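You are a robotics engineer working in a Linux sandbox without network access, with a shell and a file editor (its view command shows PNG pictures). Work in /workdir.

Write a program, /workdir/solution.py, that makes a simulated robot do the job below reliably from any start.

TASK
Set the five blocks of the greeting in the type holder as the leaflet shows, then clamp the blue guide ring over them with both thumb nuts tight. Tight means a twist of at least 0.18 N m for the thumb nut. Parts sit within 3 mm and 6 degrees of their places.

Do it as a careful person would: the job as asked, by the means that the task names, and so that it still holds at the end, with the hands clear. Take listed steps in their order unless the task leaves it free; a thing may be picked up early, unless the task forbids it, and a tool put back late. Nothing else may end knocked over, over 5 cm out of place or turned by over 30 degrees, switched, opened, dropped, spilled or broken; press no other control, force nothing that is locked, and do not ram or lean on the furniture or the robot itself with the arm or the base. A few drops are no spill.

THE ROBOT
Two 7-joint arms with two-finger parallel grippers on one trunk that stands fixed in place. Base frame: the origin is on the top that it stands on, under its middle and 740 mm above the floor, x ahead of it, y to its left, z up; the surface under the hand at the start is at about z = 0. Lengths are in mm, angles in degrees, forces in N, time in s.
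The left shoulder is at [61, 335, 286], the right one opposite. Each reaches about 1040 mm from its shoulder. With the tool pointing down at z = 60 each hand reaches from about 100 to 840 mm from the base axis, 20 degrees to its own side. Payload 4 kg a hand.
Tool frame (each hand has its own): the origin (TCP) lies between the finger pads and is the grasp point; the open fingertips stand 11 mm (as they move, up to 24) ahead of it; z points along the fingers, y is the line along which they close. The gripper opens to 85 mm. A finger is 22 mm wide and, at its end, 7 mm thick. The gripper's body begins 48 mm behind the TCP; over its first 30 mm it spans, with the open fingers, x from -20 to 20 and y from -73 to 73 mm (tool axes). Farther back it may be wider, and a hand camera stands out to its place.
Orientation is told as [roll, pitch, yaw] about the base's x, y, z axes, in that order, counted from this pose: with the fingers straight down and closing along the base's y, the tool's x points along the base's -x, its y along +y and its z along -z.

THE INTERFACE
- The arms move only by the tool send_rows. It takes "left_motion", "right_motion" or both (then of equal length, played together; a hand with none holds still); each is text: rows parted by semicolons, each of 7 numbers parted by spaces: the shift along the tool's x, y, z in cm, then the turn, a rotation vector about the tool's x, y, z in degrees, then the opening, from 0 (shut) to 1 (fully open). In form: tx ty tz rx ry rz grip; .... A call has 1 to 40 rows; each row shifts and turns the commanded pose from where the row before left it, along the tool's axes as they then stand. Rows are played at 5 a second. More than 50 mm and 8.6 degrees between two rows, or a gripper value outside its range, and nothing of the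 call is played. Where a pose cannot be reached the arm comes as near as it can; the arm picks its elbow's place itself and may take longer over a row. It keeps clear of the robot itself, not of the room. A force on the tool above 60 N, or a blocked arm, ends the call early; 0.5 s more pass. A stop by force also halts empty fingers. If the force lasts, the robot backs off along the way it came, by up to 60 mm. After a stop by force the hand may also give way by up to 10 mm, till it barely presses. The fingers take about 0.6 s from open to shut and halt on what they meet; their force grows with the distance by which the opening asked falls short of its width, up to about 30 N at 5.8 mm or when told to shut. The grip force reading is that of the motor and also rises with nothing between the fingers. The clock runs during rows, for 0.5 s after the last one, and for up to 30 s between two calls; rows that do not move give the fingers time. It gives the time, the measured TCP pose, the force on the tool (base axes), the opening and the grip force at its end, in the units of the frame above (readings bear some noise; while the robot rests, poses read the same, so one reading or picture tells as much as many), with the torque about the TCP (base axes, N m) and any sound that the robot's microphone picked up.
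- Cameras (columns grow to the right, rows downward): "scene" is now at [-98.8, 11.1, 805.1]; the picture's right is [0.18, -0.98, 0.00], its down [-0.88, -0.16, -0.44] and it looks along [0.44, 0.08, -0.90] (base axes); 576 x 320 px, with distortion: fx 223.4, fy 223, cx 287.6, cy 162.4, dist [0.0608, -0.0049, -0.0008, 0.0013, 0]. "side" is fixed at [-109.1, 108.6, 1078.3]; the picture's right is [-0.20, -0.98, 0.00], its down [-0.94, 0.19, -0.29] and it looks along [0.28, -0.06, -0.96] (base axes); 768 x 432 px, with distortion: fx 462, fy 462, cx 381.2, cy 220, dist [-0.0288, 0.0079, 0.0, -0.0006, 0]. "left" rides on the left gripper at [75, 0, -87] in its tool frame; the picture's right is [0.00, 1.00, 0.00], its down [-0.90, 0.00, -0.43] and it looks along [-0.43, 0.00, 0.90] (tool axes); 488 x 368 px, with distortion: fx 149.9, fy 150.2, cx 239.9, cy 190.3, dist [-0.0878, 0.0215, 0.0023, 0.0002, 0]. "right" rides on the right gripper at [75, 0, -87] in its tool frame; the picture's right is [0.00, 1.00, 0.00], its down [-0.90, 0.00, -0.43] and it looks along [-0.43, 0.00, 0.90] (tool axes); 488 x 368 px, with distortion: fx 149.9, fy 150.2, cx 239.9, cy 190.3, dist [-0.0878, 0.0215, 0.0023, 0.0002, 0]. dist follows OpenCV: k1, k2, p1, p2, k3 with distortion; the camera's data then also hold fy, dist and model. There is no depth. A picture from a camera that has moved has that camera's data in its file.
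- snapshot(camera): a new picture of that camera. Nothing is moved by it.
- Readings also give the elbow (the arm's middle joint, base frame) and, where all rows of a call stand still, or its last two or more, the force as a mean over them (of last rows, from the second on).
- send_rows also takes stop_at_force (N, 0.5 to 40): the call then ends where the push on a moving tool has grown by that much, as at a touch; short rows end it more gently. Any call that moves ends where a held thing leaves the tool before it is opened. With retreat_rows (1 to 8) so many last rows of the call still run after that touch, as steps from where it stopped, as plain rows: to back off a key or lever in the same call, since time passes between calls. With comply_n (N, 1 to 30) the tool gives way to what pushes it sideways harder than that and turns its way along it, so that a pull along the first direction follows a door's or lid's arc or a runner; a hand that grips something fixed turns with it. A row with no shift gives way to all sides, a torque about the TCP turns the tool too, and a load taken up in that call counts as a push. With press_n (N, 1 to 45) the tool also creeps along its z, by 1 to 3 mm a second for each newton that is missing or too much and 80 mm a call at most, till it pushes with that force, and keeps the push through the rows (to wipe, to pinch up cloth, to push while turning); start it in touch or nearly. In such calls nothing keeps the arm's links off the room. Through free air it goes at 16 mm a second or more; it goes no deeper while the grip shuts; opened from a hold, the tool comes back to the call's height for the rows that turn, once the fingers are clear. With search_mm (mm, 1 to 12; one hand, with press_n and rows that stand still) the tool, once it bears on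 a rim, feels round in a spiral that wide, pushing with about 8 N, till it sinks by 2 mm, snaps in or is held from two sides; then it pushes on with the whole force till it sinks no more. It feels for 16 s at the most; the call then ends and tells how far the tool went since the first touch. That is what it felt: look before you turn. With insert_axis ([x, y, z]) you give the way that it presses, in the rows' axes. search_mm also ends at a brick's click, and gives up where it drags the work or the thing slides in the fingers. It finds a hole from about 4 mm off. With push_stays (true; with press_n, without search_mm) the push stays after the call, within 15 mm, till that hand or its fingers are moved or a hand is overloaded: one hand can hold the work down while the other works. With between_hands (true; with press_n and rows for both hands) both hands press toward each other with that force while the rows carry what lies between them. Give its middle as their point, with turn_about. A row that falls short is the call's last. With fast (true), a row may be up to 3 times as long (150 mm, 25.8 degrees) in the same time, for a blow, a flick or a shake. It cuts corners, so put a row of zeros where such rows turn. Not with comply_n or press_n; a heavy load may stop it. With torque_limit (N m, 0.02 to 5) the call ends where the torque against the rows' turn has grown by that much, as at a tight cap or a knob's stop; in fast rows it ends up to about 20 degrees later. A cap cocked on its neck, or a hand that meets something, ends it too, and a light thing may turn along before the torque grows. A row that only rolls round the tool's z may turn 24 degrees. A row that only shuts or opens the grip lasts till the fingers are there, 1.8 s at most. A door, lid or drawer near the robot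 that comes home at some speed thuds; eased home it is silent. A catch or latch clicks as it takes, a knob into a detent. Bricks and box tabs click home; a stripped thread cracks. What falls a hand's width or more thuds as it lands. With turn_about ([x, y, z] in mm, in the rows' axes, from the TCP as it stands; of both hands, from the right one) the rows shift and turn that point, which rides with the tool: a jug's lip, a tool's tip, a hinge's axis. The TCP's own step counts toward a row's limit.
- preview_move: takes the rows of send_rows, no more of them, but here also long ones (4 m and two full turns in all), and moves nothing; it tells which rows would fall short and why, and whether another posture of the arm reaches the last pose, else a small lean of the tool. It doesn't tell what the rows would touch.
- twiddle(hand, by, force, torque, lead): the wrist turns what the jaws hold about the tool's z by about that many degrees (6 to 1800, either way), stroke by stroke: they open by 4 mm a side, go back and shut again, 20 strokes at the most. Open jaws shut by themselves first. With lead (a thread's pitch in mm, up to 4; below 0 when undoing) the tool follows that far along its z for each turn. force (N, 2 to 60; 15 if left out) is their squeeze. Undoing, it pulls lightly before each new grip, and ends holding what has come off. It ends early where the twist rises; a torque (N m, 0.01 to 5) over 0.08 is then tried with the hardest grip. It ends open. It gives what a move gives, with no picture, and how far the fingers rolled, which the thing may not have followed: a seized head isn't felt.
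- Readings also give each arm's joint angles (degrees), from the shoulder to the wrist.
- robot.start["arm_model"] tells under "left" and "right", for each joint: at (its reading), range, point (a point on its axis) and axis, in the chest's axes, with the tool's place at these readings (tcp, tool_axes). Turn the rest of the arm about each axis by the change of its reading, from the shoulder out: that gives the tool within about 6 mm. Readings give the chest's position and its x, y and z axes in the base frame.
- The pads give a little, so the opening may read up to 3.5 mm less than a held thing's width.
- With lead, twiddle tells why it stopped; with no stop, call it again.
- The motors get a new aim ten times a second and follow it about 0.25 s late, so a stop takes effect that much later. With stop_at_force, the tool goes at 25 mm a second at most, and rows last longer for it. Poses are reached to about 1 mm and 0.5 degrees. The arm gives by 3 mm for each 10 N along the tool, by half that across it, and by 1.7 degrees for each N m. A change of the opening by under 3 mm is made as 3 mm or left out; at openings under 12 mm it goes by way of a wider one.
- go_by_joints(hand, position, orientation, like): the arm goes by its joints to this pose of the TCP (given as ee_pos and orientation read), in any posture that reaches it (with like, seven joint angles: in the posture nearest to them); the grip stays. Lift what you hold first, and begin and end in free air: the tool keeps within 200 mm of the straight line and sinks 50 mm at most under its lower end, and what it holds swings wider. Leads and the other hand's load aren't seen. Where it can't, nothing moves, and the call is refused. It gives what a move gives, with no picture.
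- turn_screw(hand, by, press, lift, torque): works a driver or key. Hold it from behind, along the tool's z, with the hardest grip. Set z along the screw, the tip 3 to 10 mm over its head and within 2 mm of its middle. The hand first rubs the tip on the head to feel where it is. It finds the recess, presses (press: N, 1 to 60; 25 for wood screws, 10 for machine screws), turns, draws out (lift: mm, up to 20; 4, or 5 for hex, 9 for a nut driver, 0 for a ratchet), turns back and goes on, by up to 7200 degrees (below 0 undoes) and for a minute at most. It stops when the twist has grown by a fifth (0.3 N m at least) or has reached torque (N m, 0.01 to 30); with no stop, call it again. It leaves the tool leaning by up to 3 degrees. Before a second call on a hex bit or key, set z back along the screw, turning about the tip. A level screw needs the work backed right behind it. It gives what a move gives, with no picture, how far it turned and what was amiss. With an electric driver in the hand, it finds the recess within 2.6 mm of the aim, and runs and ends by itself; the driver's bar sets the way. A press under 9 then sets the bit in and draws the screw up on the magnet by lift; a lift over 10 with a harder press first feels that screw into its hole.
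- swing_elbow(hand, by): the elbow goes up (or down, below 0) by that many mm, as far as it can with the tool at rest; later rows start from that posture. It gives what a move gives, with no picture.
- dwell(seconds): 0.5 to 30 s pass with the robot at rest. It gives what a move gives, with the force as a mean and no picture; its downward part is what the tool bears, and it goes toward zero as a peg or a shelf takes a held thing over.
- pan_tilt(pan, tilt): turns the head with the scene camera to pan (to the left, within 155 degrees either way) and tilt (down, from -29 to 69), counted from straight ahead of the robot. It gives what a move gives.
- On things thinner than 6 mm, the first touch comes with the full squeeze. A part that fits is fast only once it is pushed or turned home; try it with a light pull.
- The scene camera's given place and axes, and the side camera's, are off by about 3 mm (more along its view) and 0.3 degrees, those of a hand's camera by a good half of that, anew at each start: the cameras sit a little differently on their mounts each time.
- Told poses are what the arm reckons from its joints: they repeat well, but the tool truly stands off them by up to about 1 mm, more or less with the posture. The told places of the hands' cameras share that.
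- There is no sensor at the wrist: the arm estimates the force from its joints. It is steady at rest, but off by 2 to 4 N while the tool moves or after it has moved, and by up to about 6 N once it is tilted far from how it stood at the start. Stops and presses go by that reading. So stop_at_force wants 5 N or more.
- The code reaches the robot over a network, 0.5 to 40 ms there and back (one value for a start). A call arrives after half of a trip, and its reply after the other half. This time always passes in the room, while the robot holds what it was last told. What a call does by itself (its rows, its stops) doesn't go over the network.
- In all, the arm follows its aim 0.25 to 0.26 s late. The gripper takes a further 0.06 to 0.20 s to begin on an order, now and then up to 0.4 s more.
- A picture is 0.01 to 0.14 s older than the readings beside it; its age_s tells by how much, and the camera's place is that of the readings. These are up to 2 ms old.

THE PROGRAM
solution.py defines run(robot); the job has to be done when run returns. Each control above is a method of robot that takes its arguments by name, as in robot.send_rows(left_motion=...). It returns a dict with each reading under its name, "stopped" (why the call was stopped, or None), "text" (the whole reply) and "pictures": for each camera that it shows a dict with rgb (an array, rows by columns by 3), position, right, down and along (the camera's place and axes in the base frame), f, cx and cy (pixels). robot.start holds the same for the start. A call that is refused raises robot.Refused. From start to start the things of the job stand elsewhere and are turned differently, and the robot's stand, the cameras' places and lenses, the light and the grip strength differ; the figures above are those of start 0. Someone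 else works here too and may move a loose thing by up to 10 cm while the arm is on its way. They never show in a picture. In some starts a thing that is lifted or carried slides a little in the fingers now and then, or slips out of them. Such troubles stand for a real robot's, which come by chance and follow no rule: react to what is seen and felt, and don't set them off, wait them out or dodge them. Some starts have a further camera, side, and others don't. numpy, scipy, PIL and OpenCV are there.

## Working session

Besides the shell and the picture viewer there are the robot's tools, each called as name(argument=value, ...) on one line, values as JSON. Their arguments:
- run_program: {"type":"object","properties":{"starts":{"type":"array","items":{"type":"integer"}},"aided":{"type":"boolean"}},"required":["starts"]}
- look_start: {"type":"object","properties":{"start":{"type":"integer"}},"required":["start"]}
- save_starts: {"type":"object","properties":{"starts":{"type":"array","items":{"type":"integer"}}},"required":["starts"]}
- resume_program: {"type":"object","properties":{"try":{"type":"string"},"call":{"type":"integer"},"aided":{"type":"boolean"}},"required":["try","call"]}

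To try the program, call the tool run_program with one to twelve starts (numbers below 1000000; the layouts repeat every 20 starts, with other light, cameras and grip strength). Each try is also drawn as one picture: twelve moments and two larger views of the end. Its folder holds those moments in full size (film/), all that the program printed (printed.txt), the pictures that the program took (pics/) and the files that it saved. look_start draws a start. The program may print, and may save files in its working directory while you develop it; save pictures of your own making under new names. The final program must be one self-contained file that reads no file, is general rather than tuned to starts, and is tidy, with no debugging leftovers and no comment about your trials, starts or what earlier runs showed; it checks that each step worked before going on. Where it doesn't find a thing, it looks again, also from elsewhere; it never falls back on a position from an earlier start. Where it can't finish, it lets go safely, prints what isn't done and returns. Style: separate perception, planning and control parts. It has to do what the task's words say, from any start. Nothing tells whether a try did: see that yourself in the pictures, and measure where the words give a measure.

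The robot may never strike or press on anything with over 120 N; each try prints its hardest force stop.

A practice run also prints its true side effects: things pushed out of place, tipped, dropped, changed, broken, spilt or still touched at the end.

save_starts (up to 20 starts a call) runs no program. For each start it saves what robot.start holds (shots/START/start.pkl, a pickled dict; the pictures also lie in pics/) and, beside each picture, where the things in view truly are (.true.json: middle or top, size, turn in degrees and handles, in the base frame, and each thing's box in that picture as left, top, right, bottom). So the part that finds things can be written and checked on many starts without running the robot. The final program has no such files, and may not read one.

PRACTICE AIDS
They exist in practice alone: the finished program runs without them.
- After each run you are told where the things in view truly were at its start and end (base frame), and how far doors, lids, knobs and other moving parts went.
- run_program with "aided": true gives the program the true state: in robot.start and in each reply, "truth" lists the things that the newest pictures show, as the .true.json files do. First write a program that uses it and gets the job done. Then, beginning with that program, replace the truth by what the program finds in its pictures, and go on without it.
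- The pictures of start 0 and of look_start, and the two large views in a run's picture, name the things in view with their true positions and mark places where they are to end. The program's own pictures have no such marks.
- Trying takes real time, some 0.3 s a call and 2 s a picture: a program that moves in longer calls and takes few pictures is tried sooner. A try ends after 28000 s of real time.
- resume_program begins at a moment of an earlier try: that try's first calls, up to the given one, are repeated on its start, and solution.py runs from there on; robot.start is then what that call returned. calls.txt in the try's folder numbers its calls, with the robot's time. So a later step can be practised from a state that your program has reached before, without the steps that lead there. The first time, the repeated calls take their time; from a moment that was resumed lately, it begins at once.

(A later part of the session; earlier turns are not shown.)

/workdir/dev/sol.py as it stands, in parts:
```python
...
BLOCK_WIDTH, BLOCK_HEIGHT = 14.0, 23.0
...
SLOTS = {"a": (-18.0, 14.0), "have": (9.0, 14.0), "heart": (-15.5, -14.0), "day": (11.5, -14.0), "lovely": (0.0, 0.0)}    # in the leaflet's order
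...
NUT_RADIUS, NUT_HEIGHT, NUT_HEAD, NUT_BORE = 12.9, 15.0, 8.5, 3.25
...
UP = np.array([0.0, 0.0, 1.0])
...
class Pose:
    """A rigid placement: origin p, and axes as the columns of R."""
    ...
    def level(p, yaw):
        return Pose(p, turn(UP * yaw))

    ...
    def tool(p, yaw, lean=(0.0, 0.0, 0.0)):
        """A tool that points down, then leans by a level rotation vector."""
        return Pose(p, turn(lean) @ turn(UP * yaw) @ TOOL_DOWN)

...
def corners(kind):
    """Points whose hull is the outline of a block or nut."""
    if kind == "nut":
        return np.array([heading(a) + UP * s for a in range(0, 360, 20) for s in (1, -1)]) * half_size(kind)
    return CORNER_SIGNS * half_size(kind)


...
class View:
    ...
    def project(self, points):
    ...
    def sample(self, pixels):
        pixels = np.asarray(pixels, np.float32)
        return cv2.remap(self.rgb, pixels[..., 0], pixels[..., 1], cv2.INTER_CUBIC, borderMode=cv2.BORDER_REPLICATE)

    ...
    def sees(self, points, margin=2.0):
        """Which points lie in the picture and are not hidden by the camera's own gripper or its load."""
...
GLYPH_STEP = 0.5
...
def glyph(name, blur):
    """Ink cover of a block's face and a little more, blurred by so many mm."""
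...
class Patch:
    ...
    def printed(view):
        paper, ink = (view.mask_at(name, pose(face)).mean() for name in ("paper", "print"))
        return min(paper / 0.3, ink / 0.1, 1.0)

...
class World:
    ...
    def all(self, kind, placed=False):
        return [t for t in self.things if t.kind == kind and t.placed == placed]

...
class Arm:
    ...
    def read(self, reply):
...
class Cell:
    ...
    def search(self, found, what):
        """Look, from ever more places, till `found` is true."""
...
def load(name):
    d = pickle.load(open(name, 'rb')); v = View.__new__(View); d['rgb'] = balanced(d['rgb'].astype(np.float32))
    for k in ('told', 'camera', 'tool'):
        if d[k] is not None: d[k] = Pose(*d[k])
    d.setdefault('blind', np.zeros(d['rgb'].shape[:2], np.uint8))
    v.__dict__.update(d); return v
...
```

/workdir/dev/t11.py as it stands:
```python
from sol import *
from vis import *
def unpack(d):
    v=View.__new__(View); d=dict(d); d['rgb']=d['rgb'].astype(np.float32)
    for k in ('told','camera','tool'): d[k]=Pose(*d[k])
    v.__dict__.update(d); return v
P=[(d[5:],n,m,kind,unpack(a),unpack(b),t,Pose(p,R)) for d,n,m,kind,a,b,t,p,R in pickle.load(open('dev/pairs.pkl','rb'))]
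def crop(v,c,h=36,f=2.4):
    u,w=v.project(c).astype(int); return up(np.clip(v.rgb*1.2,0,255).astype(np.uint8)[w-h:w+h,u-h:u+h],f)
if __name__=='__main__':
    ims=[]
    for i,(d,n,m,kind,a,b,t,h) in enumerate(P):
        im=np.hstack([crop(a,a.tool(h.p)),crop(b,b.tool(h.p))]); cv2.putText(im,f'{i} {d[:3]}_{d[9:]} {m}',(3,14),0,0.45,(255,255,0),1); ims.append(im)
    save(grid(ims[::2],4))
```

View /workdir/dev/v.png

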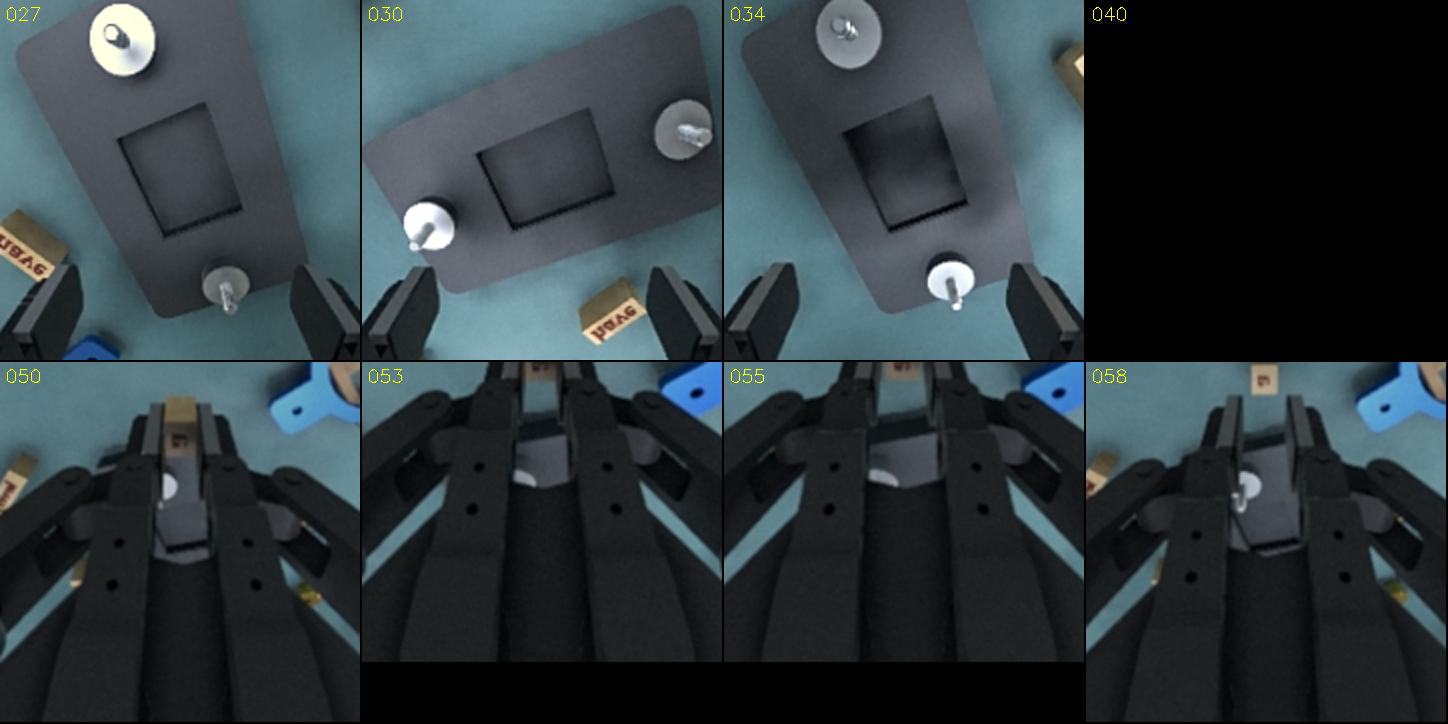

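```bash
cd /workdir; cat > dev/t15.py <<'E'
from t11 import *
def inkiness(colour):
    red, green, blue = np.moveaxis(colour, -1, 0)
    return np.clip((red - green - 0.36*(red - blue)) / (red + green + 20), -0.05, 1).astype(np.float32)
def redness(colour):
    red, green, blue = np.moveaxis(colour, -1, 0)
    return np.maximum((red - green) / (red + green + 20), 0.05).astype(np.float32)
def print_offset(view, kind, pose, reach, f=inkiness):
    top = pose @ Pose(UP * BLOCK_HEIGHT / 2)
    ink = glyph(kind, 0.8 * np.linalg.norm(top.p - view.camera.p) / view.focal[0])[4:-4, 4:-4]
    ys, xs = (GLYPH_STEP * (np.arange(n + 2 * int(r / GLYPH_STEP)) - (n - 1) / 2 - int(r / GLYPH_STEP)) for n, r in zip(ink.shape, reach[::-1]))
    plane = np.stack([*np.meshgrid(xs, -ys), np.zeros((len(ys), len(xs)))], -1)
    likeness = cv2.matchTemplate(f(view.sample(view.project(top(plane)))), ink, cv2.TM_CCOEFF_NORMED)
    likeness = cv2.resize(likeness, None, fx=5, fy=5, interpolation=cv2.INTER_CUBIC)
    row, column = np.unravel_index(likeness.argmax(), likeness.shape) - (np.array(likeness.shape) - 1) / 2
    return likeness.max(), np.array([column, -row]) * GLYPH_STEP / 5
if __name__=='__main__':
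  for i,(d,n,m,kind,a,b,t,h) in enumerate(P):
    if kind=='nut': continue
    o=''
    for f in (inkiness,redness):
        r=[max((print_offset(v,kind,v.tool@h@Pose.level((0,0,0),y),(8,8),f)+(y,) for y in (0,180)),key=lambda q:q[0]) for v in (a,b)]
        o+='  like %.2f %.2f  shift %s change %s %s |'%(r[0][0],r[1][0],r[0][1].round(1),(r[1][1]-r[0][1]).round(1),'' if r[0][2]==r[1][2] else 'FLIP')
    print(i,d,m,kind,o)
E
python3 dev/t15.py
```

```text
0 012_start1 47 a   like 0.93 0.96  shift [ 5.3 -0.3] change [-0.1  0.3]  |  like 0.94 0.96  shift [ 5.3 -0.2] change [-0.1  0.2]  |
1 012_start1 94 have   like 0.93 0.94  shift [0.2 0.1] change [0.  0.1]  |  like 0.88 0.93  shift [0.2 0.1] change [0.  0.1]  |
2 012_start1 123 heart   like 0.95 0.97  shift [ 5.4 -0.2] change [0.  0.1]  |  like 0.95 0.96  shift [ 5.3 -0.2] change [0.  0.2]  |
3 012_start1 148 day   like 0.86 0.89  shift [5.9 0.2] change [ 0.1 -0.2]  |  like 0.81 0.83  shift [5.8 0.2] change [ 0.1 -0.1]  |
4 012_start1 174 lovely   like 0.94 0.95  shift [0.  0.6] change [0.1 0.1]  |  like 0.92 0.93  shift [0.  0.5] change [0.  0.1]  |
7 013_start2 48 a   like 0.95 0.96  shift [0.6 0.2] change [0.1 0.1]  |  like 0.93 0.97  shift [0.6 0.2] change [0.1 0.1]  |
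8 013_start2 74 have   like 0.93 0.97  shift [0.7 0.4] change [ 0.  -0.1]  |  like 0.83 0.97  shift [0.7 0.3] change [0. 0.]  |
9 013_start2 100 heart   like 0.99 0.99  shift [6.4 0.2] change [ 0.2 -0.1]  |  like 0.99 0.99  shift [6.4 0.2] change [ 0.2 -0.1]  |
10 013_start2 145 day   like 0.82 0.90  shift [ 6.6 -0. ] change [ 0.1 -0.1]  |  like 0.65 0.89  shift [6.4 0.1] change [ 0.3 -0.3]  |
11 013_start2 172 lovely   like 0.94 0.93  shift [-0.1  0.2] change [ 0.  -0.1]  |  like 0.88 0.90  shift [-0.1  0.1] change [0. 0.]  |
14 013_start3 53 a   like 0.89 0.92  shift [-0.7 -0.2] change [-0.2  0. ]  |  like 0.95 0.96  shift [-0.5 -0.2] change [-0.2  0. ]  |
15 013_start3 100 have   like 0.93 0.90  shift [ 0.1 -0. ] change [ 0.  -0.1]  |  like 0.93 0.92  shift [0.2 0.1] change [-0.1 -0.2]  |
16 013_start3 146 heart   like 0.96 0.98  shift [-6.3  0.6] change [ 0.1 -0.2]  |  like 0.95 0.97  shift [-6.2  0.7] change [ 0.1 -0.3]  |
17 013_start3 176 heart   like 0.98 0.98  shift [-7.3  0.3] change [0.5 0.1]  |  like 0.98 0.98  shift [-7.3  0.3] change [0.5 0.1]  |
18 013_start3 220 heart   like 0.98 0.98  shift [-7.4  0.3] change [0.6 0. ]  |  like 0.98 0.98  shift [-7.4  0.3] change [0.6 0. ]  |
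19 013_start3 267 day   like 0.92 0.92  shift [0.7 0.2] change [ 0.  -0.2]  |  like 0.86 0.92  shift [0.5 0.2] change [ 0.2 -0.3]  |
20 013_start3 300 day   like 0.92 0.93  shift [ 1.6 -0.3] change [0.1 0. ]  |  like 0.91 0.94  shift [ 1.3 -0.4] change [0.4 0.1]  |
21 013_start3 332 day   like 0.94 0.93  shift [ 1.2 -0.3] change [0.1 0. ]  |  like 0.94 0.94  shift [ 1.2 -0.3] change [0.1 0. ]  |
22 013_start3 365 day   like 0.94 0.92  shift [ 0.9 -0.3] change [-0.9  0. ]  |  like 0.93 0.94  shift [ 0.8 -0.4] change [-0.8  0.1]  |
23 013_start3 398 day   like 0.93 0.91  shift [ 3.6 -0.3] change [-0.1  0. ]  |  like 0.90 0.92  shift [ 3.4 -0.4] change [0.1 0.1]  |
24 013_start3 424 lovely   like 0.94 0.93  shift [0.1 0.3] change [0.  0.2]  |  like 0.94 0.95  shift [0.1 0.3] change [0.  0.1]  |
27 013_start4 50 a   like 0.95 0.95  shift [-0.3 -0.2] change [0. 0.]  |  like 0.90 0.95  shift [-0.3 -0.2] change [-0.1  0. ]  |
28 013_start4 75 have   like 0.95 0.95  shift [ 0.3 -0.1] change [0. 0.]  |  like 0.93 0.95  shift [ 0.3 -0.1] change [0. 0.]  |
29 013_start4 102 heart   like 0.99 0.98  shift [-6.3  0.1] change [-0.3  0. ]  |  like 0.98 0.98  shift [-6.3  0.2] change [-0.3 -0.3]  |
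30 013_start4 127 day   like 0.94 0.93  shift [-5.2  0.3] change [ 0.  -0.1]  |  like 0.91 0.92  shift [-5.2  0.3] change [ 0.  -0.1]  |
31 013_start4 156 lovely   like 0.96 0.95  shift [0.1 0.3] change [-0.1 -0.1]  |  like 0.94 0.93  shift [0.1 0.3] change [-0.1 -0.1]  |
32 013_start5 58 a   like 0.87 0.95  shift [ 0.3 -0.2] change [0.1 0. ]  |  like 0.88 0.95  shift [ 0.3 -0.2] change [0.2 0. ]  |
33 013_start5 82 have   like 0.88 0.88  shift [-0.2 -0.2] change [0.  0.2]  |  like 0.81 0.82  shift [-0.1 -0.2] change [-0.1  0.1]  |
34 013_start5 110 heart   like 0.93 0.94  shift [-0.5  0.2] change [-0.1  0.2]  |  like 0.92 0.91  shift [-0.3  0.1] change [0.1 0.3]  |
35 013_start5 137 day   like 0.84 0.92  shift [ 0.1 -0.2] change [0.1 0.1]  |  like 0.73 0.92  shift [ 0.  -0.1] change [0.2 0. ]  |
36 013_start5 169 day   like 0.91 0.92  shift [ 0.3 -0. ] change [ 0.  -0.1]  |  like 0.91 0.92  shift [ 0.3 -0.1] change [0. 0.]  |
37 013_start5 202 day   like 0.91 0.93  shift [ 0.3 -0.2] change [-0.1  0. ]  |  like 0.90 0.94  shift [ 0.3 -0.2] change [-0.1  0. ]  |
38 013_start5 229 lovely   like 0.94 0.93  shift [-0.1  0.1] change [ 0.  -0.1]  |  like 0.93 0.92  shift [-0.1  0.1] change [0. 0.]  |
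41 016_start16 61 a   like 0.95 0.90  shift [ 0.1 -0.1] change [-0.5  0. ]  |  like 0.94 0.95  shift [ 0.1 -0.1] change [-0.5  0. ]  |
42 016_start7 55 a   like 0.96 0.94  shift [-0.6  0.3] change [ 1.3 -0.1]  |  like 0.96 0.93  shift [-0.7  0.3] change [ 1.4 -0.1]  |
43 016_start7 80 have   like 0.92 0.93  shift [-0.1 -0.2] change [0.9 0.2]  |  like 0.90 0.86  shift [-0.1 -0.2] change [1.  0.3]  |
44 016_start7 106 have   like 0.87 0.87  shift [-0.3 -0. ] change [0.  0.1]  |  like 0.82 0.79  shift [-0.3 -0.1] change [0.1 0.2]  |
45 016_start7 133 heart   like 0.97 0.97  shift [-0.3 -0.2] change [-0.1  0. ]  |  like 0.97 0.97  shift [-0.3 -0.2] change [0. 0.]  |
46 016_start7 157 day   like 0.92 0.95  shift [-0.2  0.1] change [0.  0.1]  |  like 0.93 0.91  shift [-0.2  0.1] change [0.  0.1]  |
47 016_start7 183 lovely   like 0.96 0.94  shift [0.1 0.2] change [0. 0.]  |  like 0.95 0.93  shift [0.1 0.2] change [0. 0.]  |
49 016_start8 70 a   like 0.74 0.92  shift [ 0.7 -0.7] change [0. 0.]  |  like 0.82 0.92  shift [ 0.8 -0.7] change [-0.4  0. ]  |
50 016_start8 93 have   like 0.91 0.77  shift [-0.2  0.2] change [5.4 0.1]  |  like 0.87 0.80  shift [-0.2  0.2] change [5.4 0.1]  |
51 016_start8 127 have   like 0.91 0.86  shift [0.  0.3] change [-0.1 -0.1]  |  like 0.87 0.90  shift [0.1 0.3] change [-0.2 -0.1]  |
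52 016_start8 182 heart   like 0.95 0.94  shift [-0.1  0.6] change [-0.6 -0.3]  |  like 0.91 0.96  shift [0.2 0.7] change [-0.9 -0.4]  |
53 016_start8 209 day   like 0.90 0.85  shift [ 0.2 -0.2] change [0. 0.]  |  like 0.88 0.91  shift [ 0.2 -0.2] change [0. 0.]  |
54 016_start8 236 lovely   like 0.94 0.90  shift [-0.1  0.2] change [-0.1 -0.5]  |  like 0.93 0.88  shift [-0.1  0.1] change [-0.1 -0.4]  |
55 016_start8 288 lovely   like 0.93 0.91  shift [-0.1 -0.2] change [ 0.  -0.1]  |  like 0.92 0.91  shift [-0.1 -0.2] change [-0.1 -0.1]  |
57 016_start9 79 a   like 0.97 0.95  shift [-6.1  0.1] change [ 0.3 -0.3]  |  like 0.97 0.96  shift [-6.1  0.1] change [ 0.3 -0.3]  |
58 016_start9 102 have   like 0.95 0.94  shift [ 0.5 -0.2] change [-0.1  0. ]  |  like 0.92 0.94  shift [ 0.5 -0.1] change [ 0.  -0.1]  |
59 016_start9 152 heart   like 0.99 0.98  shift [0.3 0.4] change [ 0.1 -0.1]  |  like 0.99 0.98  shift [0.3 0.4] change [ 0.1 -0.1]  |
60 016_start9 179 day   like 0.90 0.92  shift [ 0.2 -0.3] change [ 0.1 -0.1]  |  like 0.89 0.86  shift [ 0.2 -0.3] change [ 0.1 -0.2]  |
61 016_start9 226 lovely   like 0.95 0.94  shift [ 0.  -0.3] change [0.1 0.1]  |  like 0.93 0.93  shift [ 0.1 -0.2] change [0. 0.]  |
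```

```bash
cd /workdir; cat > dev/t16.py <<'E'
from t15 import *
import t15
g0=glyph
def glyph(kind,blur):
    if kind!='nut': return g0(kind,blur)
    r=np.hypot(*np.mgrid[-15.5:16,-15.5:16])*GLYPH_STEP
    return ndtr((NUT_BORE-r)/blur).astype(np.float32)
t15.glyph=glyph
dark=lambda c:(-np.log(c[...,0]+c[...,1]+30)).astype(np.float32)
for i,(d,n,m,kind,a,b,t,h) in enumerate(P):
    if kind!='nut': continue
    r=[print_offset(v,kind,v.tool@h@Pose(UP*(7.5-11.5)),(8,8),dark) for v in (a,b)]
    s=[(h.R@np.r_[q[1],0])[:2] for q in r]
    print(i,d,m,'like %.2f %.2f'%(r[0][0],r[1][0]),s[0].round(2),(s[1]-s[0]).round(2))
E
python3 dev/t16.py; cat > dev/t17.py <<'E'
from t15 import *
import glob,re
for d in sorted(glob.glob('runs/013*')+glob.glob('runs/016_start[79]')+glob.glob('runs/012*')):
    txt=open(d+'/printed.txt').read(); m=re.search(r'\[(\d+)\] mount \[([^\]]*)\] \[([^\]]*)\] yaw (\S+)',txt); n0=int(m[1])
    H=Pose.level(np.array(m[3].split(),float)*[1,1,0],float(m[4]))
    n1=int(re.search(r'checkpoint (\d+) \[.heart',txt)[1]); n2=int(re.search(r'checkpoint (\d+) \[.nut',txt+'checkpoint 9999 [.nut')[1])
    A=[];B=[];L=[]
    for f in sorted(glob.glob(d+'/v*.pkl')):
        n=int(f[-7:-4])
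        if not n1<=n<n2: continue
        v=load(f)
        if np.allclose(v.camera.p,v.told.p) or np.linalg.norm(v.camera.p-H.p)>230: continue
        for j,k in enumerate(('a','have')):
            p=H@Pose((*SLOTS[k],17.5))
            if not v.sees(p(corners(k)[1::2])).all(): continue
            like,s=print_offset(v,k,p,(4,4))
            if like<0.8: continue
            sight=H.R.T@(p(UP*11.5)-v.camera.p); sight/=-sight[2]; L.append(like)
            for i in range(2): A.append(np.r_[np.eye(4)[2*j+i],sight[i]]); B.append(s[i])
    A=np.array(A);B=np.array(B); x=np.linalg.lstsq(A,B,rcond=None)[0]; r=B-A@x
    print(d,len(B)//2,x.round(2),'+-%.2f'%(r.std()*np.sqrt(np.linalg.inv(A.T@A)[4,4])),'rms %.2f'%r.std(),'like %.2f'%np.mean(L))
E
python3 dev/t17.py
```

```text
5 012_start1 233 like 0.97 1.00 [-0.2  0.1] [-0.1  0.3]
6 012_start1 263 like 0.99 0.99 [-0.1  0.1] [0. 0.]
12 013_start2 230 like 0.96 0.94 [-0.2  0.2] [ 0.4 -0.3]
13 013_start2 266 like 0.97 0.93 [0.  0.3] [ 0.3 -0.1]
25 013_start3 487 like 0.92 0.95 [-0.2 -0.1] [ 0.  -0.1]
26 013_start3 521 like 0.90 0.95 [ 0.2 -0.1] [-0.4 -0.1]
39 013_start5 317 like 0.99 0.98 [-0.1  0.2] [0.1 0.1]
40 013_start5 353 like 0.98 0.98 [-0.1  0.2] [0.2 0. ]
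48 016_start7 405 like 0.98 0.99 [-0.2  0.2] [-0.   0.2]
56 016_start8 484 like 0.97 0.97 [-0.2 -0.1] [ 0.  -0.1]
62 016_start9 287 like 0.98 0.98 [-0.2 -0.2] [ 0.1 -0.1]
63 016_start9 320 like 0.98 0.98 [-0.2  0.1] [0.  0.1]
runs/012_start1 19 [-0.39 -0.06 -0.27  0.4  -1.34] +-0.20 rms 0.40 like 0.97
runs/013_start2 13 [-0.38 -0.27 -0.22  0.22 -1.27] +-0.26 rms 0.28 like 0.98
runs/013_start3 66 [ 0.13  0.49  0.18 -0.72 -1.38] +-0.20 rms 0.69 like 0.97
runs/013_start4 11 [-0.28  0.03 -0.02  0.13 -0.96] +-0.22 rms 0.26 like 0.97
runs/013_start5 22 [-0.31 -0.82  0.06 -0.03 -1.07] +-0.32 rms 0.69 like 0.96
runs/016_start7 27 [-0.13  0.24 -0.23  0.18 -0.59] +-0.11 rms 0.37 like 0.94
runs/016_start9 17 [-0.21  0.5  -0.13  0.32 -0.99] +-0.08 rms 0.19 like 0.97
```

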